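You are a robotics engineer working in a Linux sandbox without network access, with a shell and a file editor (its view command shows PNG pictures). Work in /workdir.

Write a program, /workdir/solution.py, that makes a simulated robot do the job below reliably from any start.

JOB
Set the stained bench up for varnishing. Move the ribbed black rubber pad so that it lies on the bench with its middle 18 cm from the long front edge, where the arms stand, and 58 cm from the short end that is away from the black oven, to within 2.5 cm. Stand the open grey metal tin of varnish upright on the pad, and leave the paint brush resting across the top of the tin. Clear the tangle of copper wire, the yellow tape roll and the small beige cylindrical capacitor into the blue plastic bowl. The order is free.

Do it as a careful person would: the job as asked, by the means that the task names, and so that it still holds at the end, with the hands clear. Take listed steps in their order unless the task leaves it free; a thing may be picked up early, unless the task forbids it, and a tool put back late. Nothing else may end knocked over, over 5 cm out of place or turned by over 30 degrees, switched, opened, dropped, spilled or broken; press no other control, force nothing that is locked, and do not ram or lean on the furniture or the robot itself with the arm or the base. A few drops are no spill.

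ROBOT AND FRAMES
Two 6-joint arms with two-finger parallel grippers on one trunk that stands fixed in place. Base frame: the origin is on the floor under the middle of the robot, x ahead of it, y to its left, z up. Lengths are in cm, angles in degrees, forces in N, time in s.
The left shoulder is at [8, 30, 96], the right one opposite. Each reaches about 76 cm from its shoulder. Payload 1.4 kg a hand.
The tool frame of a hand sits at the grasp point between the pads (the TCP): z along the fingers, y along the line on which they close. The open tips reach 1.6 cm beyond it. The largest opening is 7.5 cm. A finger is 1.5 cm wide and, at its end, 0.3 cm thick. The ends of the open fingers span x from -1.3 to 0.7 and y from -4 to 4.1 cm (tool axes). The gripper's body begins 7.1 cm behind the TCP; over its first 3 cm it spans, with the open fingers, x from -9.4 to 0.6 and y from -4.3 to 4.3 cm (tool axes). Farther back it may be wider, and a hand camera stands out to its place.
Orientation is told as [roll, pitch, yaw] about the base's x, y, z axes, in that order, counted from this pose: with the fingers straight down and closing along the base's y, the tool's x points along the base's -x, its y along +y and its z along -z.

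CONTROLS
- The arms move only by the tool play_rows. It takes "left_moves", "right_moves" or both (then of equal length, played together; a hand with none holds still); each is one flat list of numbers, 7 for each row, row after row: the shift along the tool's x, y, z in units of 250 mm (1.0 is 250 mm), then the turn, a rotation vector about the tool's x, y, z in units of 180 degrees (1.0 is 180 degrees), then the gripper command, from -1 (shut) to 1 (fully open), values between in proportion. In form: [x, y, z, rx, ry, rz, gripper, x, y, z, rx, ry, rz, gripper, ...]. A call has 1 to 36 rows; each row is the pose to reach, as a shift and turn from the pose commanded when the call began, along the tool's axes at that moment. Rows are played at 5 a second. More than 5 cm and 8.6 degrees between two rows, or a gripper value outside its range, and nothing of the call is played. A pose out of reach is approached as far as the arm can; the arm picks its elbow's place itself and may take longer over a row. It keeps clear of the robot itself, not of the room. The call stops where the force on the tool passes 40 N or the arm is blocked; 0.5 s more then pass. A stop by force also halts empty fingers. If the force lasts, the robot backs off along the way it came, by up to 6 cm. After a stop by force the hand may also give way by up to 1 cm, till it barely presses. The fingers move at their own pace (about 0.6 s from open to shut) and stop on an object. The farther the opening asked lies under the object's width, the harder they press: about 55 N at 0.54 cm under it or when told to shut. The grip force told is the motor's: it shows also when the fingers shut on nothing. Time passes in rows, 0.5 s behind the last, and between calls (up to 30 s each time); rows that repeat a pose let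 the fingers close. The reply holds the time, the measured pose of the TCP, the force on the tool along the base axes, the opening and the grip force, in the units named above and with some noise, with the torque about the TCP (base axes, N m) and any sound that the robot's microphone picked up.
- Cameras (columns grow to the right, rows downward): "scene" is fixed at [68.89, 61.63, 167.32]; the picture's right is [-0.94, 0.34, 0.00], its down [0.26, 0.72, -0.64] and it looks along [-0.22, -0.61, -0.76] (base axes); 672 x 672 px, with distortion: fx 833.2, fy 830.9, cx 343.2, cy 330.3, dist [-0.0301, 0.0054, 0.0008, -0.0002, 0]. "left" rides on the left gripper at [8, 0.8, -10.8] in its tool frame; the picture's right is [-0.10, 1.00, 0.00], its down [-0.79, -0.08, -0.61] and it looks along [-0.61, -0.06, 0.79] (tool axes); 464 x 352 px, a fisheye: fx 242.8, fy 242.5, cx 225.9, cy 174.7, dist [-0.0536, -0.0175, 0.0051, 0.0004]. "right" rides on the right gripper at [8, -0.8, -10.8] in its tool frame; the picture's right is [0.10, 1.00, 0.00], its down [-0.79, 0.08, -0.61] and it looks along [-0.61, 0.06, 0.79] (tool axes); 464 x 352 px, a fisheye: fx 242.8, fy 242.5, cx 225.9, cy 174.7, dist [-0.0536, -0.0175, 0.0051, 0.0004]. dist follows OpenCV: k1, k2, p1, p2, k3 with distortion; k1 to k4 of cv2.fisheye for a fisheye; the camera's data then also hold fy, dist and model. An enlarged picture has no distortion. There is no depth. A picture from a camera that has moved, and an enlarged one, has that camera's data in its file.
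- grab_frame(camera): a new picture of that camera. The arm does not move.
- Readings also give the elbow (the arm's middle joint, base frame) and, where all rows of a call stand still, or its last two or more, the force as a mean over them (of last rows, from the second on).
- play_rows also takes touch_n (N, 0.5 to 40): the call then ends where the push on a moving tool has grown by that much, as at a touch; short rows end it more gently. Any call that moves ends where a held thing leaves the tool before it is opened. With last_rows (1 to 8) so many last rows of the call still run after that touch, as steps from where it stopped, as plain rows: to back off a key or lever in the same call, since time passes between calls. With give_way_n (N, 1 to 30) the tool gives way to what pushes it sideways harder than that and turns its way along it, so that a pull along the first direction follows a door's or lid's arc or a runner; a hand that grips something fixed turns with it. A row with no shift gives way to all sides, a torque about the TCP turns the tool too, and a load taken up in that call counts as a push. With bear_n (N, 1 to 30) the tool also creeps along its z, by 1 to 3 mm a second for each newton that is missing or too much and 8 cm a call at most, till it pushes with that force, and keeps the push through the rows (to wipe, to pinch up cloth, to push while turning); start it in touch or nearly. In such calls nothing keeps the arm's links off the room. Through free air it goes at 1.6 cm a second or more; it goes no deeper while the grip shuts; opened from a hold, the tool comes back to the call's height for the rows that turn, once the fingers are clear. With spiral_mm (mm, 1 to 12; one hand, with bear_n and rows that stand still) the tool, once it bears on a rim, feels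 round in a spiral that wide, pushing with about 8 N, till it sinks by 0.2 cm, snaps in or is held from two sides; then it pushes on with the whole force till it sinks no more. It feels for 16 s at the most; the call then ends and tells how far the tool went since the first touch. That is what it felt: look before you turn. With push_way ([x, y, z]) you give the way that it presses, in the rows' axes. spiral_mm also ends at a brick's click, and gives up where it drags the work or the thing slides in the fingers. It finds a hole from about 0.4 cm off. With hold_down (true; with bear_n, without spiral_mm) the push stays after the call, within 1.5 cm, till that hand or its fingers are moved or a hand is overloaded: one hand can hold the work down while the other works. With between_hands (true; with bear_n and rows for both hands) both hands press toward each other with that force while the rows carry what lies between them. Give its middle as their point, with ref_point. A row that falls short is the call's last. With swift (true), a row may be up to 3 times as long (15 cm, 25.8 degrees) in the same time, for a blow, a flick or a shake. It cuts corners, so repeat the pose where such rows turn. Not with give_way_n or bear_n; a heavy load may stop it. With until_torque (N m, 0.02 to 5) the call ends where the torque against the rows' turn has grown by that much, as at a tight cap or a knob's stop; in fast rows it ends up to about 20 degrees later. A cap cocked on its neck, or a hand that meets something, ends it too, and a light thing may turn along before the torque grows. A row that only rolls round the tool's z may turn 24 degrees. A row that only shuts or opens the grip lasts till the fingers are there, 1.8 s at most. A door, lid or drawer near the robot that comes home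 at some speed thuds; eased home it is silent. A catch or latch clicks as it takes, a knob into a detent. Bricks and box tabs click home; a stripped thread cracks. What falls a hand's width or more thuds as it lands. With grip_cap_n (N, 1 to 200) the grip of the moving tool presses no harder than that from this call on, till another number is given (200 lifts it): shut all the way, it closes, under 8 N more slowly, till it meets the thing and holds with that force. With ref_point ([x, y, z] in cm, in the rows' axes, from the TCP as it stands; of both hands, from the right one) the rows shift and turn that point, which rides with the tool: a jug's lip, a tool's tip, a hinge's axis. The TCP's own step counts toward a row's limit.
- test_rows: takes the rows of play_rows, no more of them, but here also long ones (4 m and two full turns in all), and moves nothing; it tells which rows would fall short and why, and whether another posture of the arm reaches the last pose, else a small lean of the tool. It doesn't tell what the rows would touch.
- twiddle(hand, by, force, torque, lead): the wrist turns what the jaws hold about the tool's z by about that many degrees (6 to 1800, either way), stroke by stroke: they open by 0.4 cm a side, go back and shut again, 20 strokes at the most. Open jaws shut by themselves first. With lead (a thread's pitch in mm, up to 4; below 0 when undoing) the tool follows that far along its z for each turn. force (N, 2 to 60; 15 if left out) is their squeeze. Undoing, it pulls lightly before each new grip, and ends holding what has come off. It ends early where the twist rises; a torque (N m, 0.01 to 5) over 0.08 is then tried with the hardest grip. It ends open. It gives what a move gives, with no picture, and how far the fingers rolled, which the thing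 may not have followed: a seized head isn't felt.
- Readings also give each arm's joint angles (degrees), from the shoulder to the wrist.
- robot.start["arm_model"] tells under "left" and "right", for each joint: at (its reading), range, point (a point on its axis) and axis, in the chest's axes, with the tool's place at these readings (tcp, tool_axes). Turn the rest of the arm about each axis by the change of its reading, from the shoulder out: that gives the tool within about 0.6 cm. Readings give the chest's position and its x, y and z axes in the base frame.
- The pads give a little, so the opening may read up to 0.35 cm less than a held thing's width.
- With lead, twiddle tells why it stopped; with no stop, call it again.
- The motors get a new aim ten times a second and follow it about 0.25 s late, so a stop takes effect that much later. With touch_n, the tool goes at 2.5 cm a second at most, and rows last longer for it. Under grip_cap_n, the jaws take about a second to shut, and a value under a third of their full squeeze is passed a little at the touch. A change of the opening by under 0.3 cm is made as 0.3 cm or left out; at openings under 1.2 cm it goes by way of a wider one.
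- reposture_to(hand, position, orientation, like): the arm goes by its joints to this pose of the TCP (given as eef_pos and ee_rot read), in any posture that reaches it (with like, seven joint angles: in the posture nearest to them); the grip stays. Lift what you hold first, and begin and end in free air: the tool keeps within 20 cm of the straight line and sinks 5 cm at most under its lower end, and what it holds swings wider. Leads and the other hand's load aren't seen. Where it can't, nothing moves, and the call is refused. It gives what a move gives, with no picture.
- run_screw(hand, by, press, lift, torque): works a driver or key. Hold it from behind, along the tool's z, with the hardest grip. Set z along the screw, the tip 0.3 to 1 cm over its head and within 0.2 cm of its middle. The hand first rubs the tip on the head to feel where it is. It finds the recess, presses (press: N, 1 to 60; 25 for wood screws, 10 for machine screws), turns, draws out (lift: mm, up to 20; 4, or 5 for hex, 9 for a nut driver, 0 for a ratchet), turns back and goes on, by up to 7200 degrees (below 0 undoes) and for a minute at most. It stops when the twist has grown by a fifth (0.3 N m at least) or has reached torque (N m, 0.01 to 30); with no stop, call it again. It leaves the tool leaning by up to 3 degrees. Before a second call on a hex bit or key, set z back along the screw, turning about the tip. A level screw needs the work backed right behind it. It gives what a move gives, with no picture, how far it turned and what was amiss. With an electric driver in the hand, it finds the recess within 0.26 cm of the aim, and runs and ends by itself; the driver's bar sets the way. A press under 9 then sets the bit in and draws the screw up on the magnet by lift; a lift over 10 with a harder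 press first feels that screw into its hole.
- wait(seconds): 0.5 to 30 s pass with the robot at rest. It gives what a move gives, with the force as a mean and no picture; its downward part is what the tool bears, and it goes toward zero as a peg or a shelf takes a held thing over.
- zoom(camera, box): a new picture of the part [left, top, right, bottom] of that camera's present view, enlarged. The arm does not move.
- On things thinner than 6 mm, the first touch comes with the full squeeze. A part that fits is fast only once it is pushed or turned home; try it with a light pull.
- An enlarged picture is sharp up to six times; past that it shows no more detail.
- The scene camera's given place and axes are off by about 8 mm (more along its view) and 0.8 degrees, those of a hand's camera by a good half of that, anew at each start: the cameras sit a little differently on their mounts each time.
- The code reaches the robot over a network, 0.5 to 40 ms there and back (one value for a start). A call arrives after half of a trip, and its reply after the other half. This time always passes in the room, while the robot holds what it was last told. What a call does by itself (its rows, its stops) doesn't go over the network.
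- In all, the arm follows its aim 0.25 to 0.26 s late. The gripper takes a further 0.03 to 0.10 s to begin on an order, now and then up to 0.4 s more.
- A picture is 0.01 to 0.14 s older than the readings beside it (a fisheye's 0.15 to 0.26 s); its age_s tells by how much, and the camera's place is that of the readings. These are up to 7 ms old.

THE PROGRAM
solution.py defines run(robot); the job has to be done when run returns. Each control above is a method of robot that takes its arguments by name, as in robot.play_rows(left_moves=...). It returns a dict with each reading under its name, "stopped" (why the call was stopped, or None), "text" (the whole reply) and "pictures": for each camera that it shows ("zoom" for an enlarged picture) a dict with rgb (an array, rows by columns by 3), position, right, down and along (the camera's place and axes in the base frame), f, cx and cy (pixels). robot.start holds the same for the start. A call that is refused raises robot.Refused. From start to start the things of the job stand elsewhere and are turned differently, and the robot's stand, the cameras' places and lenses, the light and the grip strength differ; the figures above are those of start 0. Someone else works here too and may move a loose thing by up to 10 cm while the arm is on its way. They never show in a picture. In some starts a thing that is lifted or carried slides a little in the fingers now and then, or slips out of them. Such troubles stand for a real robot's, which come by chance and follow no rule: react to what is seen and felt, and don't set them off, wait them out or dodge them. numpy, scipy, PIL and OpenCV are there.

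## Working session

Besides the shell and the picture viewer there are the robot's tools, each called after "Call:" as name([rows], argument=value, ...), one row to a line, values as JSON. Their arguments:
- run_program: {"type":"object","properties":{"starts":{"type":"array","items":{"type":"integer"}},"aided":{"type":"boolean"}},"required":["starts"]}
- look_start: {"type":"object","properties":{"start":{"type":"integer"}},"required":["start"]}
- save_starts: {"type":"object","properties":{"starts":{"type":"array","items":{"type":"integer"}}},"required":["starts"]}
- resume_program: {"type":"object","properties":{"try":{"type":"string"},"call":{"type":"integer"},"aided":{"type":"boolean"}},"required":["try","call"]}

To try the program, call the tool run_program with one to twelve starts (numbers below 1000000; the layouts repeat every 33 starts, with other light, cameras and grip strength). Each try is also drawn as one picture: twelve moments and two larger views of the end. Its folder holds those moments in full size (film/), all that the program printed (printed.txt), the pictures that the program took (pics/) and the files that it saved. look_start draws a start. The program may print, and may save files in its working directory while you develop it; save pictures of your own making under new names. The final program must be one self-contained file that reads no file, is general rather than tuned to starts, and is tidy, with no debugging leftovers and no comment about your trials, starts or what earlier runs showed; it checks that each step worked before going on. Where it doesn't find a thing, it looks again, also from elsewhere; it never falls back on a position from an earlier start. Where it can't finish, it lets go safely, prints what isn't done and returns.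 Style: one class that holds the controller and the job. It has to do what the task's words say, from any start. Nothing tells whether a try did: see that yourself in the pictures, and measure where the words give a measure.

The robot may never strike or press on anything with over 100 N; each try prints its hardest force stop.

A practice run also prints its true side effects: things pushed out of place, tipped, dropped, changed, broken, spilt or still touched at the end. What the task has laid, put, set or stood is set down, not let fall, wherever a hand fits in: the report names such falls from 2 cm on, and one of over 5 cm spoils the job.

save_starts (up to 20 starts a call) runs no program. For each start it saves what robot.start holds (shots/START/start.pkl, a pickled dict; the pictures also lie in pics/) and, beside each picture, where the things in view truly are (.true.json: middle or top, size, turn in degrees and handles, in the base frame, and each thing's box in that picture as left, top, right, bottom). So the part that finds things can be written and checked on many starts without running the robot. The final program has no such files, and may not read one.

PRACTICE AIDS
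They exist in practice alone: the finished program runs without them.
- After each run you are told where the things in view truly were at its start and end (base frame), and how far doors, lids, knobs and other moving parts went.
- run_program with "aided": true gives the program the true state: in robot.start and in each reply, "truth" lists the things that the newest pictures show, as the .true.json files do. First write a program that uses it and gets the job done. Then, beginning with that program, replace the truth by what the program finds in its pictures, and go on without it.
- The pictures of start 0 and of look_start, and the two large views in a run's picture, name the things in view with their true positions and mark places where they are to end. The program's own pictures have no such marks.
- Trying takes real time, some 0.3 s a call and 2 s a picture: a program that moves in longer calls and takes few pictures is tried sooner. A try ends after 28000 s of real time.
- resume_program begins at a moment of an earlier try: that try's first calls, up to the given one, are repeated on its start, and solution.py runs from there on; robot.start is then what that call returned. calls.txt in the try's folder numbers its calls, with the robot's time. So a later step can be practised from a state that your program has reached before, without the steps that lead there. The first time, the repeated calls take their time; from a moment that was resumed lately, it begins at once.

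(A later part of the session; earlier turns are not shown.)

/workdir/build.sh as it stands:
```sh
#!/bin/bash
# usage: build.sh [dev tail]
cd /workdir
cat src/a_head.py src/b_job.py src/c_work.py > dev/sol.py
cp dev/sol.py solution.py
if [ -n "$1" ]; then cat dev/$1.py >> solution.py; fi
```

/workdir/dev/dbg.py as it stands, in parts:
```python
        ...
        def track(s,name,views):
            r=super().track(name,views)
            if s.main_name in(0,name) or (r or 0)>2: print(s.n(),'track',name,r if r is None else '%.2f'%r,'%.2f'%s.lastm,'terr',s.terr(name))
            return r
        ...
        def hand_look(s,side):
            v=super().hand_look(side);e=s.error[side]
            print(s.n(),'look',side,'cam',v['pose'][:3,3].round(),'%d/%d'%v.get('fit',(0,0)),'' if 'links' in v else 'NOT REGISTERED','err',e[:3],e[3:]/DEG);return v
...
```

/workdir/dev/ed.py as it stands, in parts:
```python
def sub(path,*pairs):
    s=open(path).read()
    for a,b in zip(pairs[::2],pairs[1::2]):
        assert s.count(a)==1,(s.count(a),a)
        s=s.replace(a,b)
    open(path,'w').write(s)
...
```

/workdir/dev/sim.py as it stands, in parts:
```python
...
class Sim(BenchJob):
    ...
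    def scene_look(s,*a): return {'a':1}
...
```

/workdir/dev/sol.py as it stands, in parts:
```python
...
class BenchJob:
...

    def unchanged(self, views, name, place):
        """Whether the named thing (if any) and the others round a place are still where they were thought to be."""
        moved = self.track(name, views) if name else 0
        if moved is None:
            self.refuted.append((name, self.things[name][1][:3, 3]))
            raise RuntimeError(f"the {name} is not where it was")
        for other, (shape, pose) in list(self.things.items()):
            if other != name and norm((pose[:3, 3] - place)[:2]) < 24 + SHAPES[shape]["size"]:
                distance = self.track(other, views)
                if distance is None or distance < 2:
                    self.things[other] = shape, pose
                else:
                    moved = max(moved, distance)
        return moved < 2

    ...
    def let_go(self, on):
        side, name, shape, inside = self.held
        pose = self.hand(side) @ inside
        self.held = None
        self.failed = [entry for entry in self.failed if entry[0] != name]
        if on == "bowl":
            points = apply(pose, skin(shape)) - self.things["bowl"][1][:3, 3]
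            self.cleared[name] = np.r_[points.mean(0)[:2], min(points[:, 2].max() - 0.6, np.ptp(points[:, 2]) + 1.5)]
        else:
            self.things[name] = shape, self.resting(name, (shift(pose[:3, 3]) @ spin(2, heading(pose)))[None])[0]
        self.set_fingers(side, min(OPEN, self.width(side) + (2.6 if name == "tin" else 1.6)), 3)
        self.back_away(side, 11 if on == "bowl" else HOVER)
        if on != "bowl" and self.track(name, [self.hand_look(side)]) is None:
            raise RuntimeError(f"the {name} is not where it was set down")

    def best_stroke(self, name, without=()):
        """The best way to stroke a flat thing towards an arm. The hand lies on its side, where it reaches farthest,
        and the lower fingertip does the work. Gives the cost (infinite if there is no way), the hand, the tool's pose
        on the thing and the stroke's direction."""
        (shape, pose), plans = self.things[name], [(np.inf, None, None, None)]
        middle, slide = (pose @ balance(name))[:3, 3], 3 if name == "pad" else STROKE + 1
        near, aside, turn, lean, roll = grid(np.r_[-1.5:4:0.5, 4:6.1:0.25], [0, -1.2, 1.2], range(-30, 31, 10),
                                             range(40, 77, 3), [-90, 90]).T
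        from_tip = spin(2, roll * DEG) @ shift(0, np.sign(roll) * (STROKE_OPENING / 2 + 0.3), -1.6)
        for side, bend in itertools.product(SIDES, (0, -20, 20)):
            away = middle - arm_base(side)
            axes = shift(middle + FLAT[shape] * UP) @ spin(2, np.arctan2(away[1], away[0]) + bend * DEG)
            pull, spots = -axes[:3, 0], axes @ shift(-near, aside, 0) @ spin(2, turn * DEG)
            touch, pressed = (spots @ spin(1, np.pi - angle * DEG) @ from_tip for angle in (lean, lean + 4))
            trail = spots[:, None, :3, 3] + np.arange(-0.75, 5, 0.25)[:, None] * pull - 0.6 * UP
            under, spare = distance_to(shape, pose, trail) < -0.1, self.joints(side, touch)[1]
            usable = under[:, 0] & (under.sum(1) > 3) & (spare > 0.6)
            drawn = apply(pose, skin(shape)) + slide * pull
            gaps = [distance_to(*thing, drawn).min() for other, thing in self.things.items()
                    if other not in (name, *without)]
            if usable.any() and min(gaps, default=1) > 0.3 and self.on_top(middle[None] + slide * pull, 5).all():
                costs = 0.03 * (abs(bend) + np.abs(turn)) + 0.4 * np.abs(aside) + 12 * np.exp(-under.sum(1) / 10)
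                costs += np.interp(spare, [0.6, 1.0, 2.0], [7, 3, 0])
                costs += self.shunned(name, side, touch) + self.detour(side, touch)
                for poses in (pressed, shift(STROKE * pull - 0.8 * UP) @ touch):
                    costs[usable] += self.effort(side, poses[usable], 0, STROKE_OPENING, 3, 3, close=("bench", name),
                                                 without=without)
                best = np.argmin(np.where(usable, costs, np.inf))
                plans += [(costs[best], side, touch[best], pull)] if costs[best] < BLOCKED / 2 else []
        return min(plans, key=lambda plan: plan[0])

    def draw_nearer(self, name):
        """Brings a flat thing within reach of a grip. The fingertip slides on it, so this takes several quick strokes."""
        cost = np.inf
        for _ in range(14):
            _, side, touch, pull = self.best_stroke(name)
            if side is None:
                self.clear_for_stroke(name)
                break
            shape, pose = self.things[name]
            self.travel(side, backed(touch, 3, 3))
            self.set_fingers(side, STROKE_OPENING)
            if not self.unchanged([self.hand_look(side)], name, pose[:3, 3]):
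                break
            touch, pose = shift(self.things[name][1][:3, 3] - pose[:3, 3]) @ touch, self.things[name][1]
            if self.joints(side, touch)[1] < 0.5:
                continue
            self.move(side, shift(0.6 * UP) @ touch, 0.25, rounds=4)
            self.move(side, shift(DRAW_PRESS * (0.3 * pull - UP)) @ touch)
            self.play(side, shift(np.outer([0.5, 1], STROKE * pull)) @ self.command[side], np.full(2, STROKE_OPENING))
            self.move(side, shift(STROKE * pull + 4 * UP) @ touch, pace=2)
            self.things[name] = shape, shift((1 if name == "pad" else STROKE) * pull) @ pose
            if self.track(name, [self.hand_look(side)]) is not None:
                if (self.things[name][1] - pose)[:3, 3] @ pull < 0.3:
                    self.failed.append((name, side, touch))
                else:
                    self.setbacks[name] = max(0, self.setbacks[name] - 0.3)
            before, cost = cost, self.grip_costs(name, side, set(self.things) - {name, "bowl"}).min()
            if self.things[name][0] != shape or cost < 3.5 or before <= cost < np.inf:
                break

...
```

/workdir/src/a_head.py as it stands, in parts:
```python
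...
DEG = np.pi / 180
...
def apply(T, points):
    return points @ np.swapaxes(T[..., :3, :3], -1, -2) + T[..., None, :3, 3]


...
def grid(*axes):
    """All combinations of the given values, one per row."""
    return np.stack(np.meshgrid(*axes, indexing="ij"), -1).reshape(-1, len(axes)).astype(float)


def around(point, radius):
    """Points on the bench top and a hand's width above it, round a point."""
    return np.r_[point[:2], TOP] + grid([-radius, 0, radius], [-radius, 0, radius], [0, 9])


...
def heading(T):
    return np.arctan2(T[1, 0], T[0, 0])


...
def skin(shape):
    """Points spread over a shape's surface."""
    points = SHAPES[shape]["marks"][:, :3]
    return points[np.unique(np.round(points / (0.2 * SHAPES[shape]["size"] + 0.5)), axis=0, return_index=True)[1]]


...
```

```bash
cd /workdir && sed -n 330,653p src/a_head.py
```

```text
    return points[np.unique(np.round(points / (0.2 * SHAPES[shape]["size"] + 0.5)), axis=0, return_index=True)[1]]


def distance_to(shape, T, points):
    """The signed distance of points from a shape at the pose T."""
    shape = SHAPES[shape]
    local = (points - np.float32(T[:3, 3])) @ np.float32(T[:3, :3])
    section = np.stack([norm(local[..., :2]), local[..., 2]], -1)
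    found = [box_distance(local, middle, half) for middle, half in shape.get("boxes", [])]
    found += [box_distance(section, (0, high / 2), (radius, high / 2)) for radius, high in shape.get("drums", [])]
    for a, b in itertools.pairwise(np.float32(shape.get("shell", []))):
        part = np.clip((section - a) @ (b - a) / ((b - a) @ (b - a)), 0, 1)
        found.append(norm(section - a - part[..., None] * (b - a)) - 0.15)
    return np.min(found, axis=0)


@functools.cache
def grips(shape):
    """Ways to take a shape. For each: the tool's pose in the shape's axes as the fingers come down, and once the shape
    has turned square to them; the opening to come with; the width held; and a cost."""
    turns = np.arange(0, 360, 10)
    if shape == "tin":
        turn, lean, wall = grid(turns * DEG, np.arange(0, 75, 3) * DEG, [-1, 1]).T
        deep = np.interp(lean, [30 * DEG, 70 * DEG], [2.2, 1.5])
        middle = shift(0.3 * deep * np.tan(lean), wall * TIN_WALL, 0)
        T = with_tips_at(spin(2, turn) @ middle @ pointing(0, lean) @ shift(-0.1, 0, -1.1), 0.3, TIN_HEIGHT - deep)
        return T, T, 3.6 + 0 * lean, 0.3 + 0 * lean, 0 * lean
    both = np.array([0, 180])
    # Each spot: place along x, turns of the hand, greatest skew, slopes of the closing line, width, tips' height, cost.
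    spots = {
        "pad": [(x, both, 12, [0], 6.0, 0.25, 0.04 * x * x) for x in (-4.6, -3, -1.5, 0, 1.5, 3, 4.6)],
        "brush": [(x, both, 22, np.array([-25, 0, 25]) / width, width, 0.25, cost)
                  for x, width, cost in ((3.2, 5.0, 0), (4.8, 5.0, 0.6), (7.5, 5.0, 3), (-3, 2.0, 4), (-8, 3.1, 8))],
        "tape": [(0, turns, 0, [-8, 0, 8], 4.0, 0.25, 0)],
        "tape on edge": [(0, both + 90, 20, [-10, 0, 10], 1.8, 1.5, 0)],
        "capacitor": [(0, turns, 0, [-10, 0, 10], 2.8, tips, cost) for tips, cost in ((2.4, 0), (3.6, 1.5))],
        "capacitor lying": [(0, both, 24, [-20, -10, 0, 10, 20], 2.8, 0.4, 0)],
        "wad": [(0, both, 21, [0], 2.2, -0.05, 0), (0, both + 90, 21, [0], 3.0, -0.05, 3)],
    }[shape]
    found = []
    for x, ways, most, slopes, width, tips, cost in spots:
        skews = np.unique(np.linspace(-most, most, 7 if shape == "wad" else 5))
        turn, skew, lean, roll = (grid(ways, skews, np.arange(-20, 64, 3), slopes) * DEG).T
        opening = min(OPEN, width + 2.8)
        ahead = shift(-0.1, 0, -0.6 if shape == "wad" else -1.1)
        coming, holding = (with_tips_at(shift(x, 0, 0) @ pointing(angle, lean, roll) @ ahead, opening, tips)
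                           for angle in (turn + skew, turn))
        cost = cost + 8 * np.abs(roll) + (30 if shape in ("wad", "pad") else 15) * skew ** 2
        found.append((coming, holding, opening + 0 * lean, width + 0 * lean, cost))
    return tuple(np.concatenate(column) for column in zip(*found))


def with_tips_at(T, opening, height):
    tips = grid([-0.5, 0.6], [-opening / 2, opening / 2], [1.6])
    return shift(0, 0, height - apply(T, tips)[..., 2].min(-1)) @ T


# ----------------------------------------------------------------------------------------------------------- pictures

def make_view(picture):
    """A picture with its lens and its camera's pose."""
    pose = shift(picture["position"])
    axes = np.array([picture["right"], picture["down"], picture["along"]], float).T
    pose[:3, :3] = Rotation.from_matrix(axes).as_matrix()
    return dict(colours=tones(np.asarray(picture["rgb"])), pose=pose, model=picture.get("model"),
                dist=picture.get("dist"), f=np.array([picture["f"], picture.get("fy", picture["f"])]),
                c=np.array([picture["cx"], picture["cy"]]), cache={})


def lens_matrix(view):
    return np.array([[view["f"][0], 0, view["c"][0]], [0, view["f"][1], view["c"][1]], [0, 0, 1]])


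def pieced_together(plain, parts, corner, zoom, size):
    """One enlarged view of a plain picture, from the given corner on, made sharp by enlarged parts of it."""
    view = dict(plain, model=None, dist=None, f=plain["f"] * zoom, c=(plain["c"] - corner) * zoom)
    maps = cv2.initUndistortRectifyMap(lens_matrix(plain), plain["dist"], None, lens_matrix(view), (size, size),
                                       cv2.CV_32FC1)
    colours = view["colours"] = cv2.remap(plain["colours"], *maps, cv2.INTER_LINEAR, borderMode=cv2.BORDER_REPLICATE)
    for part in parts:
        warp = (lens_matrix(view) @ inverse(lens_matrix(part)))[:2]
        inside = cv2.warpAffine(np.ones_like(part["colours"][..., 0]), warp, (size, size)) > 0.999
        piece = cv2.warpAffine(part["colours"], warp, (size, size))[inside]
        colours[inside] = piece - np.median((piece - colours[inside])[::11], axis=0)
    return view


def lens(view, points):
    """The pixels of points that are given in the camera's axes."""
    k, flat = view["dist"], points[..., :2]
    if view["model"] == "fisheye":
        radius = norm(flat) + 1e-9
        angle = np.minimum(np.arctan2(radius, points[..., 2]), 1.35)
        flat = flat * (angle * np.polyval([*k[::-1], 1], angle ** 2) / radius)[..., None]
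    else:
        flat = flat / np.maximum(points[..., 2:], 0.5)
        if view["model"] == "radial":
            square = np.minimum(norm(flat) ** 2, 1.5)[..., None]
            skew = np.array([k[3], k[2]])
            flat = flat * (np.polyval([k[4], k[1], k[0], 1], square) + 2 * (flat @ skew)[..., None]) + skew * square
    return flat * view["f"] + view["c"]


def project(view, points):
    return lens(view, (points - view["pose"][:3, 3]) @ view["pose"][:3, :3])


def rays(view, pixels):
    """The directions of pixels in the camera's axes."""
    undistort = cv2.fisheye.undistortPoints if view["model"] == "fisheye" else cv2.undistortPoints
    flat = undistort(np.reshape(pixels, (-1, 1, 2)).astype(float), lens_matrix(view), view["dist"])[:, 0]
    return unit(np.c_[flat, np.ones(len(flat))]).reshape(np.shape(pixels)[:-1] + (3,))


def on_bench(pose, directions):
    """Where directions from a camera meet the plane of the bench top."""
    directions = directions @ pose[:3, :3].T
    return pose[:3, 3] + directions * ((TOP - pose[2, 3]) / np.minimum(directions[..., 2:], -1e-3))


def pixel_grid(height, width):
    return np.stack(np.meshgrid(np.arange(width), np.arange(height)), -1).astype(np.float32)


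def sample(image, pixels, mode=cv2.INTER_LINEAR):
    """The image's values at any array of pixels; zero outside it."""
    flat = np.float32(pixels).reshape(-1, 2)
    count = len(flat)
    flat = np.concatenate([flat, np.zeros((2048 - count % 2048, 2), np.float32)]).reshape(-1, 2048, 2)
    values = cv2.remap(image, flat, None, mode).reshape((-1,) + image.shape[2:])
    return values[:count].reshape(pixels.shape[:-1] + image.shape[2:])


def blur(image, sigma):
    return cv2.GaussianBlur(image, (0, 0), sigma)


def band_pass(image, valid, fine, coarse):
    valid = valid.astype(np.float32)
    low, high = (blur(image * valid, s) / (blur(valid, s) + 1e-4) for s in (coarse, fine))
    return (high - low) * valid


def cover(view, points, distance, margin):
    """Notes that the view ends at that distance within margin cm of the hull of the points."""
    local = apply(inverse(view["pose"]), points)
    local = local[local[:, 2] > 0.2 * norm(local)]
    if len(local):
        pixels = lens(view, local[:, None] + margin * unit(CUBE[1::3])).reshape(-1, 2)
        hull = cv2.convexHull(np.clip(pixels, -9999, 9999).astype(np.int32))
        inside = cv2.fillConvexPoly(np.zeros(view["free"].shape, np.uint8), hull, 1) > 0
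        view["free"][inside] = np.minimum(view["free"][inside], distance)


def patch_matches(expected, image, valid, reach, half=11):
    """Distinct spots of the expected picture, and where within reach pixels the image shows each of them."""
    usable = cv2.erode(np.pad(valid[half:-half, half:-half], half).astype(np.uint8), np.ones((half + 4,) * 2))
    corners = cv2.goodFeaturesToTrack(expected, 220, 0.002, 10, mask=usable, blockSize=7)
    padded, window = np.pad(image, reach + half), 2 * (reach + half) + 1
    spots, found = [], []
    for x, y in [] if corners is None else corners[:, 0].astype(int):
        patch = expected[y - half:y + half + 1, x - half:x + half + 1]
        rating = cv2.matchTemplate(padded[y:y + window, x:x + window], patch, cv2.TM_CCOEFF_NORMED)
        _, best, _, (i, j) = cv2.minMaxLoc(rating)
        if best > 0.6 and 0 < i < 2 * reach and 0 < j < 2 * reach:
            before, after = np.array([[rating[j, i - 1], rating[j - 1, i]], [rating[j, i + 1], rating[j + 1, i]]])
            spots.append((x, y))
            found.append((before - after) / (2 * (before + after - 2 * best) - 1e-9) + (x + i - reach, y + j - reach))
    return np.array(spots, int).reshape(-1, 2), np.array(found).reshape(-1, 2)


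def pattern(view):
    """The grey picture in which stains and grain show best."""
    return np.log(np.exp(view["colours"] @ np.float32([1, -0.13, -0.07])) + 0.08)


def tones(rgb):
    """Log brightness, log red/green and log green/blue of each pixel."""
    red, green, blue = cv2.split(np.log(rgb.astype(np.float32) + 8))
    return cv2.merge([(red + green + blue) / 3, red - green, green - blue])


def likeness(colours, paint):
    """How well colours suit a paint (given by its index), from 0 to 1."""
    excess = np.maximum(np.maximum(PAINT_LOW[paint] - colours, colours - PAINT_HIGH[paint]), 0) / PAINT_SLACK
    return np.exp(-np.einsum("...i,...i", excess, excess))


def tangle(view):
    """How much each spot looks like a tangle of copper wire: reddish, with thin light and dark lines."""
    if "tangle" not in view["cache"]:
        light, kernel = view["colours"][..., 0], cv2.getStructuringElement(cv2.MORPH_ELLIPSE, (7, 7))
        bright, dark = (blur(cv2.morphologyEx(light, op, kernel), 3) for op in (cv2.MORPH_TOPHAT, cv2.MORPH_BLACKHAT))
        ridges = np.sqrt(np.maximum(bright * dark, 0))
        reddish = blur(likeness(view["colours"], PAINT_INDEX["copper"]), 2.5)
        view["cache"]["tangle"] = np.clip((ridges - 0.05) / 0.15, 0, 1.3) * np.clip(1.6 * reddish, 0, 1)
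    return view["cache"]["tangle"]


def greenish(view):
    """How plainly each spot is greener than the wood."""
    if "greenish" not in view["cache"]:
        view["cache"]["greenish"] = np.clip((blur(view["colours"] @ np.float32([0, -1, 1]), 1.5) - 0.005) / 0.02, 0, 1)
    return view["cache"]["greenish"]


def evidence(shape, poses, view, spread, stride=1):
    """For each pose of a shape: the share of its marks that a view confirms, and the share that it can see."""
    rows = SHAPES[shape]["marks"][::stride]
    points, tangents, normals, others = rows[:, :12].reshape(-1, 4, 3).transpose(1, 0, 2)
    paint, kind = rows[:, 12].astype(int), rows[:, 13]
    local = np.float32(inverse(view["pose"]) @ poses)
    eye = -np.einsum("nji,nj->ni", local[:, :3, :3], local[:, :3, 3])
    front, other = (eye @ n.T > np.sum(n * points, 1) for n in (normals, others))
    active = (front != other) | (front & (kind == CREASE)) | (kind == FACE)
    i, j = np.nonzero(active)
    sight = points[j] - eye[i]
    distance = norm(sight)
    across = unit(np.cross(tangents[j], sight))
    across *= (np.sign(np.sum(across * normals[j], 1)) * (kind[j] != FACE)
               * np.maximum(spread, 1.2 * distance / np.float32(view["f"][0])))[:, None]
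    sight, across = (np.einsum("nij,nj->ni", local[i, :3, :3], v) for v in (sight, across))
    inner, outer = lens(view, sight - across), lens(view, sight + across)
    seen = np.minimum(*(sample(view["free"], p, cv2.INTER_NEAREST) for p in (inner, outer))) > distance
    if shape == "wad":
        value = sample(tangle(view), inner) - sample(tangle(view), outer)
    else:
        inside, outside = sample(view["colours"], inner), sample(view["colours"], outer)
        contrast = norm((inside - outside) * np.float32([1, 2, 2]))
        value = likeness(inside, paint[j]) * np.where(kind[j] == FACE, 0.7, contrast / (contrast + 0.12))
        if shape in THINGS["capacitor"]:  # it has nearly the wood's colour, but is greener and darker
            lighter = (kind[j] == OUTLINE) & (inside[:, 0] > np.maximum(outside[:, 0], -0.3))
            value *= (0.55 + 0.65 * sample(greenish(view), inner)) * (1 - 0.7 * lighter)
    count = active.sum(1) + 1e-6
    return np.bincount(i, value * seen, len(poses)) / count, np.bincount(i, seen, len(poses)) / count


def score(shape, poses, views, spread, stride=1, needed=0.6):
    """How well the views bear out each pose of a shape. Sharp views count most, and a pose loses where less than the
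    needed share of it is in view."""
    if len(poses) > 4000:
        parts = np.array_split(poses, len(poses) // 2000)
        return np.concatenate([score(shape, part, views, spread, stride, needed) for part in parts])
    spread = max(spread, 0.45) if shape == "wad" else spread
    confirmed = seen = best = 0
    for view in views:
        sharpness = view["f"][0] / norm(poses[:, :3, 3] - view["pose"][:3, 3])
        weight = np.minimum(1, sharpness / (20 if shape == "wad" else 12)) ** 2
        share, visible = evidence(shape, poses, view, spread, stride)
        confirmed, seen = confirmed + weight * share, seen + weight * visible
        best = np.maximum(best, weight * (visible > 0))
    return confirmed / np.maximum(seen, needed * best + 0.05)


def refine(shape, pose, views, scatter, rng, pull=0.0, pivot=None, needed=0.6):
    """The best pose near the given one, and its score. scatter tells how far each of the six freedoms may go; the
    shape turns about its origin, or about the pivot."""
    pivot = shift(pose[:3, 3] if pivot is None else pivot)
    rest = inverse(pivot) @ pose
    scatter = np.array(scatter, float)
    mean, cover = np.zeros(6), np.eye(6)
    reach = min(scatter[:3].max(), 1.5 * SHAPES[shape]["step"])
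    for spread in np.maximum(reach * 0.75 ** np.arange(12), 0.1):
        draws = np.vstack([mean, rng.multivariate_normal(mean, cover, 160)])
        rating = score(shape, nudge(pivot, draws * scatter) @ rest, views, spread, 1, needed)
        best = draws[np.argsort(pull * np.sum(draws ** 2, 1) - rating)[:20]]
        cover = 0.7 * (best - mean).T @ (best - mean) / len(best) + 0.15 * cover + 1e-5 * np.eye(6)
        mean = best.mean(0)
    pose = nudge(pivot, mean * scatter) @ rest
    return pose, score(shape, pose[None], views, 0.14, 1, needed)[0]


def scrap_in_bowl(view, bowl):
    """The names of the scrap whose colours a view shows through the mouth of a bowl at that pose."""
    mouth = grid(*[np.arange(-6.5, 6.6, 0.1)] * 2, [BOWL_INSIDE[-1][1]])
    pixels = project(view, apply(bowl, mouth))
    colours = sample(view["colours"], pixels)
    inside = (norm(mouth[:, :2]) < 6.5) & (sample(view["free"], pixels, cv2.INTER_NEAREST) > 0)
    names = []
    for name, paint, area in (("tape", "yellow", 0.8), ("wad", "copper", 0.3), ("capacitor", "shaded beige", 0.8)):
        spots = np.uint8(inside & (likeness(colours, PAINT_INDEX[paint]) > 0.6)).reshape(131, 131)
        if cv2.morphologyEx(spots, cv2.MORPH_OPEN, np.ones((3, 3) if name == "wad" else (6, 6))).sum() > 100 * area:
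            names.append(name)
    return names


def top_outline(view, cell=0.25):
    """A view in the plane of the bench top: its wooden points, its black points, and the border of the wood with the
    outward normal and whether that points away from the camera, so that no side face can show there."""
    plan = np.stack(np.meshgrid(np.arange(-20, 120, cell), np.arange(-90, 140, cell), [TOP]), -1)[:, :, 0]
    pixels = project(view, plan)
    colours = blur(sample(view["colours"], pixels), 0.8)
    seen = sample(view["free"], pixels, cv2.INTER_NEAREST) > 0
    seen &= view["pose"][2, 3] - TOP > 0.35 * norm(plan - view["pose"][:3, 3])
    wood = cv2.morphologyEx(np.uint8(seen & (likeness(colours, PAINT_INDEX["wood"]) > 0.5)), cv2.MORPH_OPEN,
                            np.ones((3, 3)))
    contours = sorted(cv2.findContours(wood, cv2.RETR_EXTERNAL, cv2.CHAIN_APPROX_NONE)[0], key=cv2.contourArea)
    contours = [c for c in contours[-3 if "side" in view else -1:] if cv2.contourArea(c) * cell ** 2 > 100]
    wood = cv2.drawContours(0 * wood, contours, -1, 1, cv2.FILLED)
    normals = -unit(np.stack(np.gradient(blur(np.float32(wood), 3))[::-1], -1))
    border = (wood > cv2.erode(wood, np.ones((3, 3)))) & (cv2.erode(np.uint8(seen), np.ones((7, 7))) > 0)
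    points, normals = plan[border, :2] + cell / 2 * normals[border], normals[border]
    dark = seen & (likeness(colours, PAINT_INDEX["black"]) > 0.5)
    behind = np.sum((points - view["pose"][:2, 3]) * normals, 1) > 2
    return plan[wood > 0, :2], plan[dark, :2], points, normals, behind


def straight_edge(points, normals, way, slack):
    """The longest straight line through edge points whose outward normal is within slack of the direction way."""
    best = np.zeros(len(points), bool)
    for angle in way + np.arange(-slack, slack + 1e-6, 0.5 * DEG):
        normal = np.array([np.cos(angle), np.sin(angle)])
        suits, offsets = normals @ normal > 0.9, points @ normal
        if suits.sum() > best.sum():
            counts, bounds = np.histogram(offsets[suits], np.arange(-200, 200, 0.3))
            near = suits & (np.abs(offsets - bounds[np.argmax(np.convolve(counts, [1, 1, 1], "same"))] - 0.15) < 0.45)
            best = near if near.sum() > best.sum() else best
    return points[best]


def line_normal(points):
    """The normal of the line through the points, on the side of the base's x axis."""
    normal = np.linalg.svd(points - points.mean(0), full_matrices=False)[2][1]
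    return normal * np.sign(normal[0])
```

```bash
cd /workdir && OMP_NUM_THREADS=1 python3 dev/t18.py runs/024_start32 170:pad 177:pad 203:pad 356:pad 2>&1 | tail -5; sed -n 1,290p src/b_job.py
```

```text
170:pad [ 0.32 -0.31 -0.16] 0.8185582916159463
177:pad [ 0.63 -0.43 -0.13] 0.43999226867737046
203:pad [ 0.67 -0.28 -0.4 ] 0.5188272868398551
356:pad [ 0.92 -0.16 -0.07] 0.1767529449641149


# ------------------------------------------------------------------------------------------------------------ the job

class BenchJob:
    """The controller of both arms, what is known of the bench and the things on it, and the job.

    A step that does not work raises RuntimeError; the job then looks again and goes on from what it sees.
    """

    def __init__(self, robot):
        self.robot, self.state = robot, robot.start
        self.rng = np.random.default_rng(0)
        cameras = {name: make_view(picture) for name, picture in robot.start["pictures"].items()}
        self.cameras, self.scene_pose = cameras, cameras["scene"]["pose"]
        self.mount = {side: inverse(self.reading(side)) @ cameras[side]["pose"] for side in SIDES}
        self.command = {side: self.reading(side) for side in SIDES}
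        self.opening = {side: OPEN for side in SIDES}
        self.error = {side: np.zeros(6) for side in SIDES}  # nudges the read pose to the true one
        self.trim = {side: np.zeros(6) for side in SIDES}  # added to the command against sag and friction
        self.located = set()  # the hands that have been located on the map
        self.parked = set()
        # The bench's axes start at the front corner of its free end, x to the back. "way" is the sign of y towards
        # the oven, which begins after "length". Until the bench has been seen, they mark the space ahead of the robot.
        self.bench, self.way, self.length, self.measured = shift(40, 30, TOP), -1, 45, False
        self.map = None
        self.things = {}  # name: (shape, pose)
        self.held = None  # (side, name, shape, pose in tool axes)
        self.cleared = {}  # the scrap that lies in the bowl, with the place of its top there
        self.confirmed = set()  # the scrap that has been seen there
        self.current, self.setbacks = None, dict.fromkeys(THINGS, 0)  # the thing in work; how often each has failed
        self.failed = []  # (name, side, tool pose) of the grips that came to nothing
        self.refuted = []  # (name, place) where a close look did not show the thing

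    # ---------------------------------------------------------------------------------------------------------- moving

    def reading(self, side):
        T = shift(self.state[f"{side}_eef_pos"])
        T[:3, :3] = Rotation.from_euler("xyz", self.state[f"{side}_ee_rot"], degrees=True).as_matrix() * [-1, 1, -1]
        return T

    def hand(self, side):
        """The true pose of a tool."""
        return nudge(self.reading(side), self.error[side])

    def width(self, side):
        return self.state[f"{side}_gripper_width"]

    def joints(self, side, poses):
        """Joint angles and spare reach for true tool poses."""
        return solve(side, nudge(poses, -self.error[side]))

    def play(self, side, commands, openings, **options):
        """Plays commanded poses and openings as rows."""
        start = self.command[side]
        steps = between(np.eye(4), inverse(start) @ commands) / np.repeat([25, np.pi], 3)
        rows = np.c_[steps, np.clip(2 * np.asarray(openings) / OPEN - 1, -1, 1)]
        self.state = self.robot.play_rows(**{f"{side}_moves": rows.ravel().tolist()}, **options)
        self.command[side], self.opening[side] = commands[-1], openings[-1]
        short = [self.state[key] for key in self.state if "out of reach" in key]
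        if self.state["stopped"] or short:
            self.command[side], self.trim[side] = self.reading(side), np.zeros(6)
            if "left the tool" in str(self.state["stopped"]):
                self.held = None
            raise RuntimeError(f"the {side} arm stopped: {self.state['stopped'] or short[0]}")

    def follow(self, side, path, pace):
        """Moves a tool through true poses at up to pace cm a row, starting and ending gently."""
        self.parked.discard(side)
        trimmed = nudge(path, np.linspace(self.trim[side], 0, 5)[:, None] - self.error[side])
        most = np.vstack([solve(side, trimmed[:-1])[1] > 0.1, np.ones(len(path))]).argmax(0)  # of the trim within reach
        path = np.concatenate([self.command[side][None], trimmed[most, np.arange(len(path))]])
        steps = between(path[:-1], path[1:])
        rows = np.maximum(norm(steps[:, :3]) / pace, norm(steps[:, 3:]) / (min(3.5 * pace, 7.5) * DEG)) + 1e-6
        marks_at = np.r_[0, np.cumsum(rows)]
        for part in np.array_split(np.linspace(0, marks_at[-1], int(marks_at[-1]) + 2)[1:], 1 + marks_at[-1] // 30):
            before = 2 * part[0] - part[1] if len(part) > 1 else 0
            if len(part) > 2:
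                part = np.r_[before + np.array([0.15, 0.5]) * (part[0] - before), part[:-1],
                             part[-1] - np.array([0.5, 0.15, 0]) * (part[0] - before)]
            i = np.clip(np.searchsorted(marks_at, part) - 1, 0, len(rows) - 1)
            commands = nudge(path[i], steps[i] * ((part - marks_at[i]) / rows[i])[:, None])
            self.play(side, commands, np.full(len(part), self.opening[side]))

    def settle(self, side, target, tolerance, rounds=8):
        """Trims the command until the soft arm has come to the target."""
        for _ in range(rounds):
            miss = between(self.hand(side), target)
            if norm(miss[:3]) < tolerance and norm(miss[3:]) < 1.5 * DEG + 0.05 * tolerance:
                return
            trim = np.clip(self.trim[side] + 0.9 * miss, -TRIM_LIMIT, TRIM_LIMIT)
            if self.joints(side, nudge(target, trim))[1] < 0.15:
                return
            self.trim[side] = trim
            self.follow(side, target[None], 1.5)

    def move(self, side, target, tolerance=None, pace=1.0, rounds=8):
        self.follow(side, target[None], pace)
        if tolerance:
            self.settle(side, target, tolerance, rounds)

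    def set_fingers(self, side, opening, rows=1):
        """Opens or shuts the fingers in so many equal steps."""
        def play():
            openings = np.r_[np.linspace(self.width(side), opening, rows + 1)[1:], opening]
            self.play(side, np.tile(self.command[side], (len(openings), 1, 1)), openings)

        if not self.attempt(play):
            play()

    def clearance(self, side, poses, opening, load=None, close=(), without=()):
        """How far arm, hand and load (points in tool axes) stay from everything at each tool pose.

        Fingers and load are meant to touch what "close" names. The things named by "without" count as gone.
        """
        parts = (*hand_parts(opening), np.zeros((0, 3)) if load is None else load)
        sizes = [len(part) for part in parts]
        points = np.float32(apply(poses, np.vstack(parts)))
        links = np.float32(LINK_POINTS @ forward(side, self.joints(side, poses)[0])[1])

        def leeway(name):
            fingers, load = (0, 0) if name not in close else (0, 0.8) if name == "bowl" else (2, 2.5)
            return np.repeat(np.float32([fingers, fingers, -0.3, 0 if name == "bench" else -0.7, load]), sizes)

        room = np.min([(points[..., 2] - TOP + leeway("bench")).min(1), self.from_furniture(points).min(1) - 1,
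                       (links[..., 2] - TOP).min(1) - LINK_RADIUS, self.from_furniture(links).min(1) - LINK_RADIUS - 1], 0)
        for name, (shape, pose) in self.things.items():
            if name not in without:
                near = norm(poses[:, :3, 3] - pose[:3, 3]) < 23 + SHAPES[shape]["size"]
                room[near] = np.minimum(room[near], (distance_to(shape, pose, points[near]) + leeway(name)).min(1))
                room = np.minimum(room, distance_to(shape, pose, links).min(1) - LINK_RADIUS)
        return room

    def from_furniture(self, points):
        """The distance of points from the oven and from the wall behind the bench."""
        local = self.from_oven(points)
        return np.min([box_distance(local, *OVEN), box_distance(local, *OVEN_HANDLE), BENCH_DEPTH - local[..., 0]], 0)

    def from_oven(self, points):
        """Points as their depth behind the front edge, their way past the oven's side and their height."""
        return apply(inverse(self.bench), points) * [1, self.way, 1] - [0, self.length, 0]

    def routes(self, side, goal, level):
        """Candidate paths of a tool to a goal; with level, only those that keep its load the same way up."""
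        start, t = self.hand(side), np.linspace(0, 1, 33)
        centre = shift(self.held[3][:3, 3] if self.held else np.zeros(3))
        a, b = start @ centre, goal @ centre
        step = between(a, b)
        sideways = unit(np.cross(step[:3], UP))
        found = []
        for height, bow, ramp in grid([0, 3.5, 5.5, 8, 11, 16], [0, 5, -5, 11, -11, 18, -18], [4, 13]):
            path = nudge(a, t[:, None] * step)
            path[:, :3, 3] += np.sin(np.pi * t)[:, None] * bow * sideways
            path = np.concatenate([np.tile(a, (4, 1, 1)), path, np.tile(b, (4, 1, 1))])
            rise = np.minimum(np.minimum(np.arange(41) / ramp, np.arange(41)[::-1] / 4), 1)
            path[:, 2, 3] += rise * np.maximum(TOP + height - path[:, 2, 3], 0)
            found.append(path @ inverse(centre))
        if not level:
            t = np.linspace(0, 1, 41)[:, None]
            q0, q1 = self.joints(side, np.array([start, goal]))[0]
            for fold, wait in grid([0, 0.15, 0.3, 0.5, 0.75, 1], [0, 0.15, 0.3]):
                q = q0 + np.clip((t - wait) / (1 - 2 * wait), 0, 1) * (q1 - q0)
                q[:, 1:4] += fold * np.clip(np.minimum(t, 1 - t) / 0.3, 0, 1) * (FOLDED - q[:, 1:4])
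                found.append(nudge(forward(side, q)[0], self.error[side]))
        return np.array(found)

    def best_route(self, side, goal):
        """The shortest of the routes that keep well clear of everything, or None."""
        level = self.held is not None and self.held[1] not in SCRAP
        paths = self.routes(side, goal, level)
        spare = self.joints(side, paths)[1]
        paths = paths[spare.min(1) >= min(0.5, spare[0, 0] - 0.05, spare[0, -1] - 0.05)]
        if not len(paths):
            return None
        load = apply(self.held[3], skin(self.held[2])) if self.held else None
        room = self.clearance(side, paths.reshape(-1, 4, 4), self.width(side), load).reshape(len(paths), -1)
        steps = between(paths[:, :-1], paths[:, 1:])
        lengths = norm(steps[..., :3]) + 10 * norm(steps[..., 3:])
        crowding = 12 * np.exp(-(room[:, 1:] + room[:, :-1]) / 2 / (0.8 if self.held else 1.6))
        cost = np.sum(lengths * (1 + crowding), 1)
        if self.held:
            load = (paths @ self.held[3])[:, 1:, :3, 3]
            cost += np.sum(lengths * (load[..., 2] - TOP), 1) * (0.4 if level else 0.03)
            if "tin" in self.things and not level:
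                cost += 5 * np.sum(lengths * (norm((load - self.things["tin"][1][:3, 3])[..., :2]) < 8), 1)
        cost[room.min(1) < min(0.8, room[0, 0] - 0.2, room[0, -1] - 0.2)] = np.inf
        return paths[np.argmin(cost)] if np.isfinite(cost.min()) else None

    def travel(self, side, goal):
        """Takes a tool to a goal by a clear route, with the other arm out of the way."""
        for other in set(SIDES) - {side}:
            self.park(other)
        route = self.best_route(side, goal)
        if route is None:
            raise RuntimeError(f"no clear route for the {side} arm")
        if not self.held:
            self.trim[side] = np.r_[0.3 * UP, np.zeros(3)]
            self.follow(side, route[1:], 4.5)
            return
        self.trim[side] = np.r_[max(self.trim[side][2], 0.3) * UP, self.trim[side][3:]]
        length = np.cumsum(norm(np.diff(route[:, :3, 3], axis=0)))
        for leg in np.split(route[1:], np.unique(np.searchsorted(length, np.arange(6, length[-1] - 4, 9)) + 1)):
            if len(leg):
                self.follow(side, leg, PACE.get(self.held[1], 3.0))
                sag = between(self.hand(side), leg[-1]) * [0, 0, 0.8, 0.6, 0.6, 0.6]
                self.trim[side] = np.clip(self.trim[side] + sag, -TRIM_LIMIT, TRIM_LIMIT)

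    def park(self, side):
        """Folds an arm away to its side, out of the scene camera's view of the bench."""
        if side in self.parked:
            return
        goal = nudge(forward(side, np.r_[SIDES[side] * 90 * DEG, FOLDED, 0, 0])[0], self.error[side])
        route = self.best_route(side, goal) if self.map else None
        if route is None:
            start = self.hand(side)
            raised = shift(0, 0, max(0, TOP + 12 - start[2, 3])) @ start
            q0, q1 = np.clip(self.joints(side, np.array([raised, goal]))[0], JOINT_LOW + 3 * DEG, JOINT_HIGH - 3 * DEG)
            q = np.linspace([q0, np.r_[q0[0], q1[1:4], q0[4:]]], [np.r_[q0[0], q1[1:4], q0[4:]], q1], 15, axis=1)
            route = nudge(forward(side, q.reshape(-1, 6))[0], self.error[side])
        self.trim[side] = np.zeros(6)
        self.follow(side, route, 4.5)
        self.parked.add(side)

    # --------------------------------------------------------------------------------------------------------- looking

    def on_top(self, points, margin=0.0):
        """Which points lie over the free part of the bench top, at least margin inside it."""
        depth, length = np.moveaxis(apply(inverse(self.bench), points)[..., :2] * [1, self.way], -1, 0)
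        return np.minimum(np.minimum(depth, BENCH_DEPTH - depth), np.minimum(length, self.length - length)) > margin

    def patch(self, depths, lengths):
        """The points of the bench top at these distances from its front edge and from its free end."""
        return apply(self.bench, grid(depths, lengths, [0]) * [1, self.way, 1])

    def bench_points(self, spacing, margin=0.0):
        return self.patch(np.arange(-margin, BENCH_DEPTH, spacing), np.arange(-margin, self.length + margin, spacing))

    def prepare(self, view):
        """Marks where the robot is in a view's way, and tells its colours relative to the bench's wood."""
        own = view.get("side")
        view["free"] = np.full(view["colours"].shape[:2], np.inf, np.float32)
        for side in [own] if own else SIDES:
            parts = [apply(self.hand(side), part) for part in hand_parts(self.width(side))[:3 if own else 4]]
            places = forward(side, self.joints(side, self.hand(side))[0])[1]
            parts += [] if own else [np.vstack(places[i:i + 2, None] + r * unit(CUBE)) for i, r in enumerate((5, 5, 8))]
            for part in parts:
                cover(view, part, 0, 0.25 if own else 1.5)
        if own:
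            view["rays"] = rays(view, pixel_grid(*view["free"].shape)).astype(np.float32)
            view["free"][view["rays"][..., 2] < np.cos(54 * DEG)] = 0
        colours = view["colours"][3::6, 3::6]
        directions = view["sparse rays"] = rays(view, pixel_grid(*view["free"].shape)[3::6, 3::6])
        bare = self.on_top(on_bench(view["pose"], directions)) & (directions @ view["pose"][2, :3] < -0.15)
        bare &= self.among(view)["free"][3::6, 3::6] == np.inf
        colours = colours[bare] if bare.sum() > 40 else colours.reshape(-1, 3)
        colours = colours[np.argsort(colours[:, 0])][len(colours) * 5 // 10:len(colours) * 9 // 10]
        view["colours"] = view["colours"] - np.median(colours, axis=0)
        return view

    def oven_range(self, view):
        """How far off each pixel of a view shows the oven."""
        if not self.measured:
            return np.inf
        eye = view["pose"][:3, 3]
        ends = self.from_oven(np.vstack([eye, eye + view["sparse rays"].reshape(-1, 3) @ view["pose"][:3, :3].T]))
        crossings = (OVEN[0] + np.array([[[-1]], [[1]]]) * (OVEN[1] + 0.7) - ends[0]) / (ends[1:] - ends[0] + 1e-9)
        first, last = crossings.min(0).max(1), crossings.max(0).min(1)
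        ranges = np.float32(np.where((0 < first) & (first < last), first, np.inf)).reshape(view["sparse rays"].shape[:2])
        return cv2.resize(ranges, view["free"].shape[::-1], interpolation=cv2.INTER_NEAREST)

    def among(self, view, *but):
        """The view with the oven and the known things, but for the named ones, marked as being in the way."""
        view = dict(view, free=np.minimum(view["free"], self.oven_range(view)))
        things = dict(self.things)
        if self.held:
            side, name, shape, pose = self.held
            things[name] = shape, self.hand(side) @ pose
        for name, (shape, pose) in things.items():
            if name not in but:
                points = apply(pose, skin(shape))
                cover(view, points, norm(points.mean(0) - view["pose"][:3, 3]) - 1, 0.3)
        return view

    def scene_look(self, points=None, tiles=1):
        """A scene picture; with points, an enlarged one of them, pieced together from tiles x tiles parts."""
        plain = dict(self.cameras["scene"], pose=self.scene_pose)
        size, boxes = len(plain["colours"]), []
        if points is not None:
            pixels = np.clip(project(plain, points), 0, size)
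            span = np.clip(np.ptp(pixels, axis=0).max(), tiles * size / 5, size) // tiles
```

View /workdir/dev/a.png

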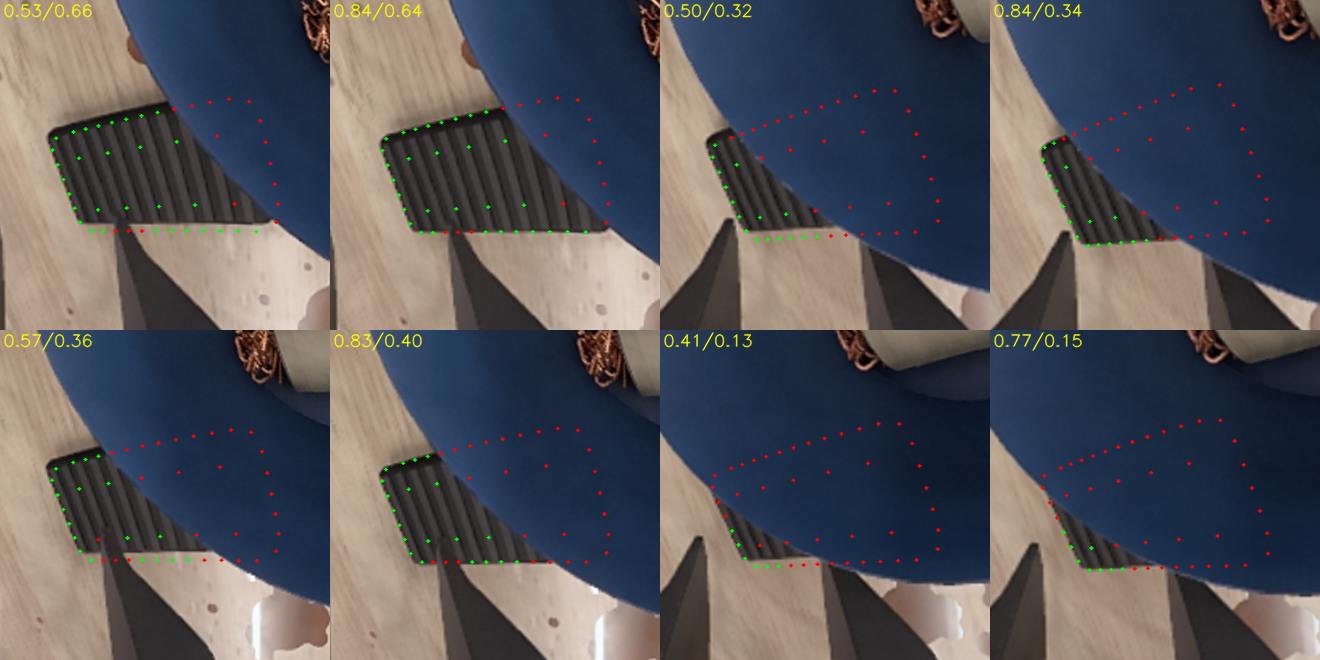

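```bash
cd /workdir && cat dev/ed.py && python3 - <<'E'
import sys;sys.path.insert(0,'dev')
from ed import *
sub(C,'''    def unchanged(self, views, name, place):
        """Whether the named thing (if any) and the others round a place are still where they were thought to be."""
        moved = self.track(name, views) if name else 0
''','''    def find_again(self, name, views):
        """Tracks a thing; where the views leave it in doubt, the scene camera has a close look as well."""
        moved = self.track(name, views)
        if moved is None:
            moved = self.track(name, views + [self.scene_look(around(self.things[name][1][:3, 3], 14))])
        return moved

    def unchanged(self, views, name, place):
        """Whether the named thing (if any) and the others round a place are still where they were thought to be."""
        moved = self.find_again(name, views) if name else 0
''',
'''        if on != "bowl" and self.track(name, [self.hand_look(side)]) is None:''',
'''        if on != "bowl" and self.find_again(name, [self.hand_look(side)]) is None:''',
'''            if self.track(name, [self.hand_look(side)]) is not None:
                if (self.things[name][1] - pose)[:3, 3] @ pull < 0.3:''',
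'''            if self.find_again(name, [self.hand_look(side)]) is not None:
                if ((apply(self.things[name][1], skin(shape)) - apply(pose, skin(shape))) @ pull).max() < 0.4:''',
'''        near, aside, turn, lean, roll = grid(np.r_[-1.5:4:0.5, 4:6.1:0.25], [0, -1.2, 1.2], range(-30, 31, 10),
                                             range(40, 77, 3), [-90, 90]).T''',
'''        near, aside, turn, lean, roll = grid(np.r_[-1.5:4:0.5, 4:6.1:0.25], [0, -1.2, 1.2, -3.5, 3.5],
                                             range(-30, 31, 10), range(40, 77, 3), [-90, 90]).T''',
'''                costs = 0.03 * (abs(bend) + np.abs(turn)) + 0.4 * np.abs(aside) + 12 * np.exp(-under.sum(1) / 10)
''',
'''                askew = (heading(pose) - heading(axes)) * (name in ("pad", "brush")) + 7 * DEG * aside
                costs = 0.03 * (abs(bend) + np.abs(turn)) + 12 * np.exp(-under.sum(1) / 10)
                costs += 3.5 * np.arcsin(np.abs(np.sin(askew)))  # drawn at one end, a long thing turns to suit a grip
''')
E
./build.sh rec && grep -n "def best_stroke" -A6 dev/dbg.py; cat dev/sim.py | head -120
```

```text
def sub(path,*pairs):
    s=open(path).read()
    for a,b in zip(pairs[::2],pairs[1::2]):
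        assert s.count(a)==1,(s.count(a),a)
        s=s.replace(a,b)
    open(path,'w').write(s)
def cut(path,start,end,new):
    s=open(path).read();assert s.count(start)==1,(s.count(start),start)
    i=s.index(start);j=s.index(end,i+1) if end else len(s)
    open(path,'w').write(s[:i]+new+s[j:])
A,B,C='/workdir/src/a_head.py','/workdir/src/b_job.py','/workdir/src/c_work.py'
14:        def best_stroke(s,*a):
15-            r=super().best_stroke(*a)
16-            print(s.n(),'STROKE',a,'%.1f'%r[0],r[1] and ((inverse(s.things[a[0]][1])@r[2]@[0,-2.4*np.sign(r[2][2,1]),1.6,1])[:2],'lean %.0f spare %.1f'%(np.arccos(-r[2][2,2])/DEG,s.joints(r[1],r[2])[1])));return r
17-        def survey(s):
18-            super().survey();s.report()
19-        def terr(s,n):
20-            T=s.robot.truth
"""kinematic dry run of the whole job from true positions"""
import sys;sys.path.insert(0,'/workdir/dev')
import os,sol,pickle,json,tr,time,numpy as np,io,contextlib
from sol import *
np.set_printoptions(precision=1,suppress=True,linewidth=200)
def truth(i):
    T={}
    for k in (i,i+33,i-33):
        for c in ['scene','left','right']:
            try:
                for a,b in tr.poses(json.load(open(f'/workdir/shots/{k}/pics/000_{c}.true.json'))['things']).items(): T.setdefault(a,b)
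            except FileNotFoundError: pass
    T.setdefault('bowl',shift(*{5:(52,-8),13:(55,-10),24:(56,-12)}.get(i,(50,-20)),90))
    return T
class Rob:
    Refused=ZeroDivisionError
class Sim(BenchJob):
    def __init__(s,i,seed=None):
        r=Rob();r.start=pickle.load(open(f'/workdir/shots/{i}/start.pkl','rb'));super().__init__(r);s.state=dict(s.state)
        T=truth(i);s.bench=T['bench'];s.length=94.5;s.measured=True;s.map={'a':1};s.located=set(SIDES);s.notes=[];s.minroom=9
        s.things={n:(n,T[n]) for n in THINGS};s.at={x:s.reading(x) for x in SIDES}
        s.error={'left':np.r_[-.3,.8,-.65,np.array([1.9,2.5,-.6])*DEG],'right':np.r_[.1,-.2,-.7,np.array([-1,2,-1.3])*DEG]}
        if seed is not None:
            g=np.random.default_rng(seed+100*i)
            for _ in range(200):
                n=list(THINGS)[g.integers(7)];a=g.uniform(0,6.3);P=shift(*(g.uniform(5,10)*np.array([np.cos(a),np.sin(a),0])))@T[n];pts=apply(P,skin(n))
                if s.on_top(pts,1).all() and all(distance_to(m,T[m],pts).min()>1 and distance_to(n,P,apply(T[m],skin(m))).min()>1 for m in THINGS if m!=n):
                    s.things[n]=n,P;s.notes.append('[%s %s]'%(n,P[:2,3]));break
        for x in SIDES: s.at[x]=forward(x,np.r_[SIDES[x]*90*DEG,FOLDED,0,0])[0];s.command[x]=s.at[x];s.parked.add(x)
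    def reading(s,side): return s.at[side] if hasattr(s,'at') else super().reading(side)
    def play(s,side,commands,openings,**k):
        commands=nudge(commands,-s.trim[side])
        sp=solve(side,commands)[1].min()
        if sp<-.5: s.notes.append('REACH%.1f'%sp)
        s.at[side]=commands[-1];s.command[side]=nudge(commands[-1],s.trim[side]);s.opening[side]=openings[-1]
        if k.get('grip_cap_n'): s.state[side+'_gripper_width']=s.w
        elif not(s.held and openings[-1]==0): s.state[side+'_gripper_width']=openings[-1]
    def settle(s,*a,**k): pass
    def survey(s): pass
    def inspect(s):
        for x in SIDES: s.park(x)
    def hand_look(s,side): return {'a':1}
    def scene_look(s,*a): return {'a':1}
    def track(s,*a):
        s.nn=getattr(s,'nn',0);return 0
    def fit_held(s,v): return 0
    def carry_out(s,name,site,plan):
        sh,P=s.things[name];g=grips(sh);s.w=g[3][plan[2]];T=P@g[0][plan[2]]
        x=' x%.0f'%(g[0][plan[2]]@[0,0,1.1,1])[0] if name in('brush','pad') else ''
        s.notes.append('%s%s>%s %s %.0f° %.1f'%(name[:3],x,site['on'][:3] if site['back']>5 or len(site['choices'])<99 else 'ASIDE',plan[1][0].upper(),np.arccos(-T[2,2])/DEG,plan[0])+(' h%.1f'%(apply(plan[3],skin(sh))[:,2].min()-90.4) if site['on']=='bowl' else ''))
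        super().carry_out(name,site,plan)
    def draw_nearer(s,n):
        a=s.things[n][1];super().draw_nearer(n);s.notes.append('DRAW %s %s'%(n,(s.things[n][1]-a)[:2,3]))
def go(a):
    i,seed=a;t=time.time();J=Sim(i,seed);f=io.StringIO()
    with contextlib.redirect_stdout(f): J.work()
    msg=[l for l in f.getvalue().split('\n') if l and 'is set up' not in l]
    notes=J.notes if msg or os.environ.get('FULL') else [x for x in J.notes if x[0] in '[DR' or 'ASIDE' in x]
    return '%2d %3.0fs %s%s'%(i,time.time()-t,' | '.join(notes),'\n      !! '+'; '.join(dict.fromkeys(msg)) if msg else '')
if __name__=='__main__':
    from multiprocessing import Pool
    L=eval(sys.argv[1]);seeds=eval(sys.argv[2]) if len(sys.argv)>2 else [None]
    with Pool(2) as p:
        for r in p.imap(go,[(i,x) for x in seeds for i in L]): print(r,flush=True)
```

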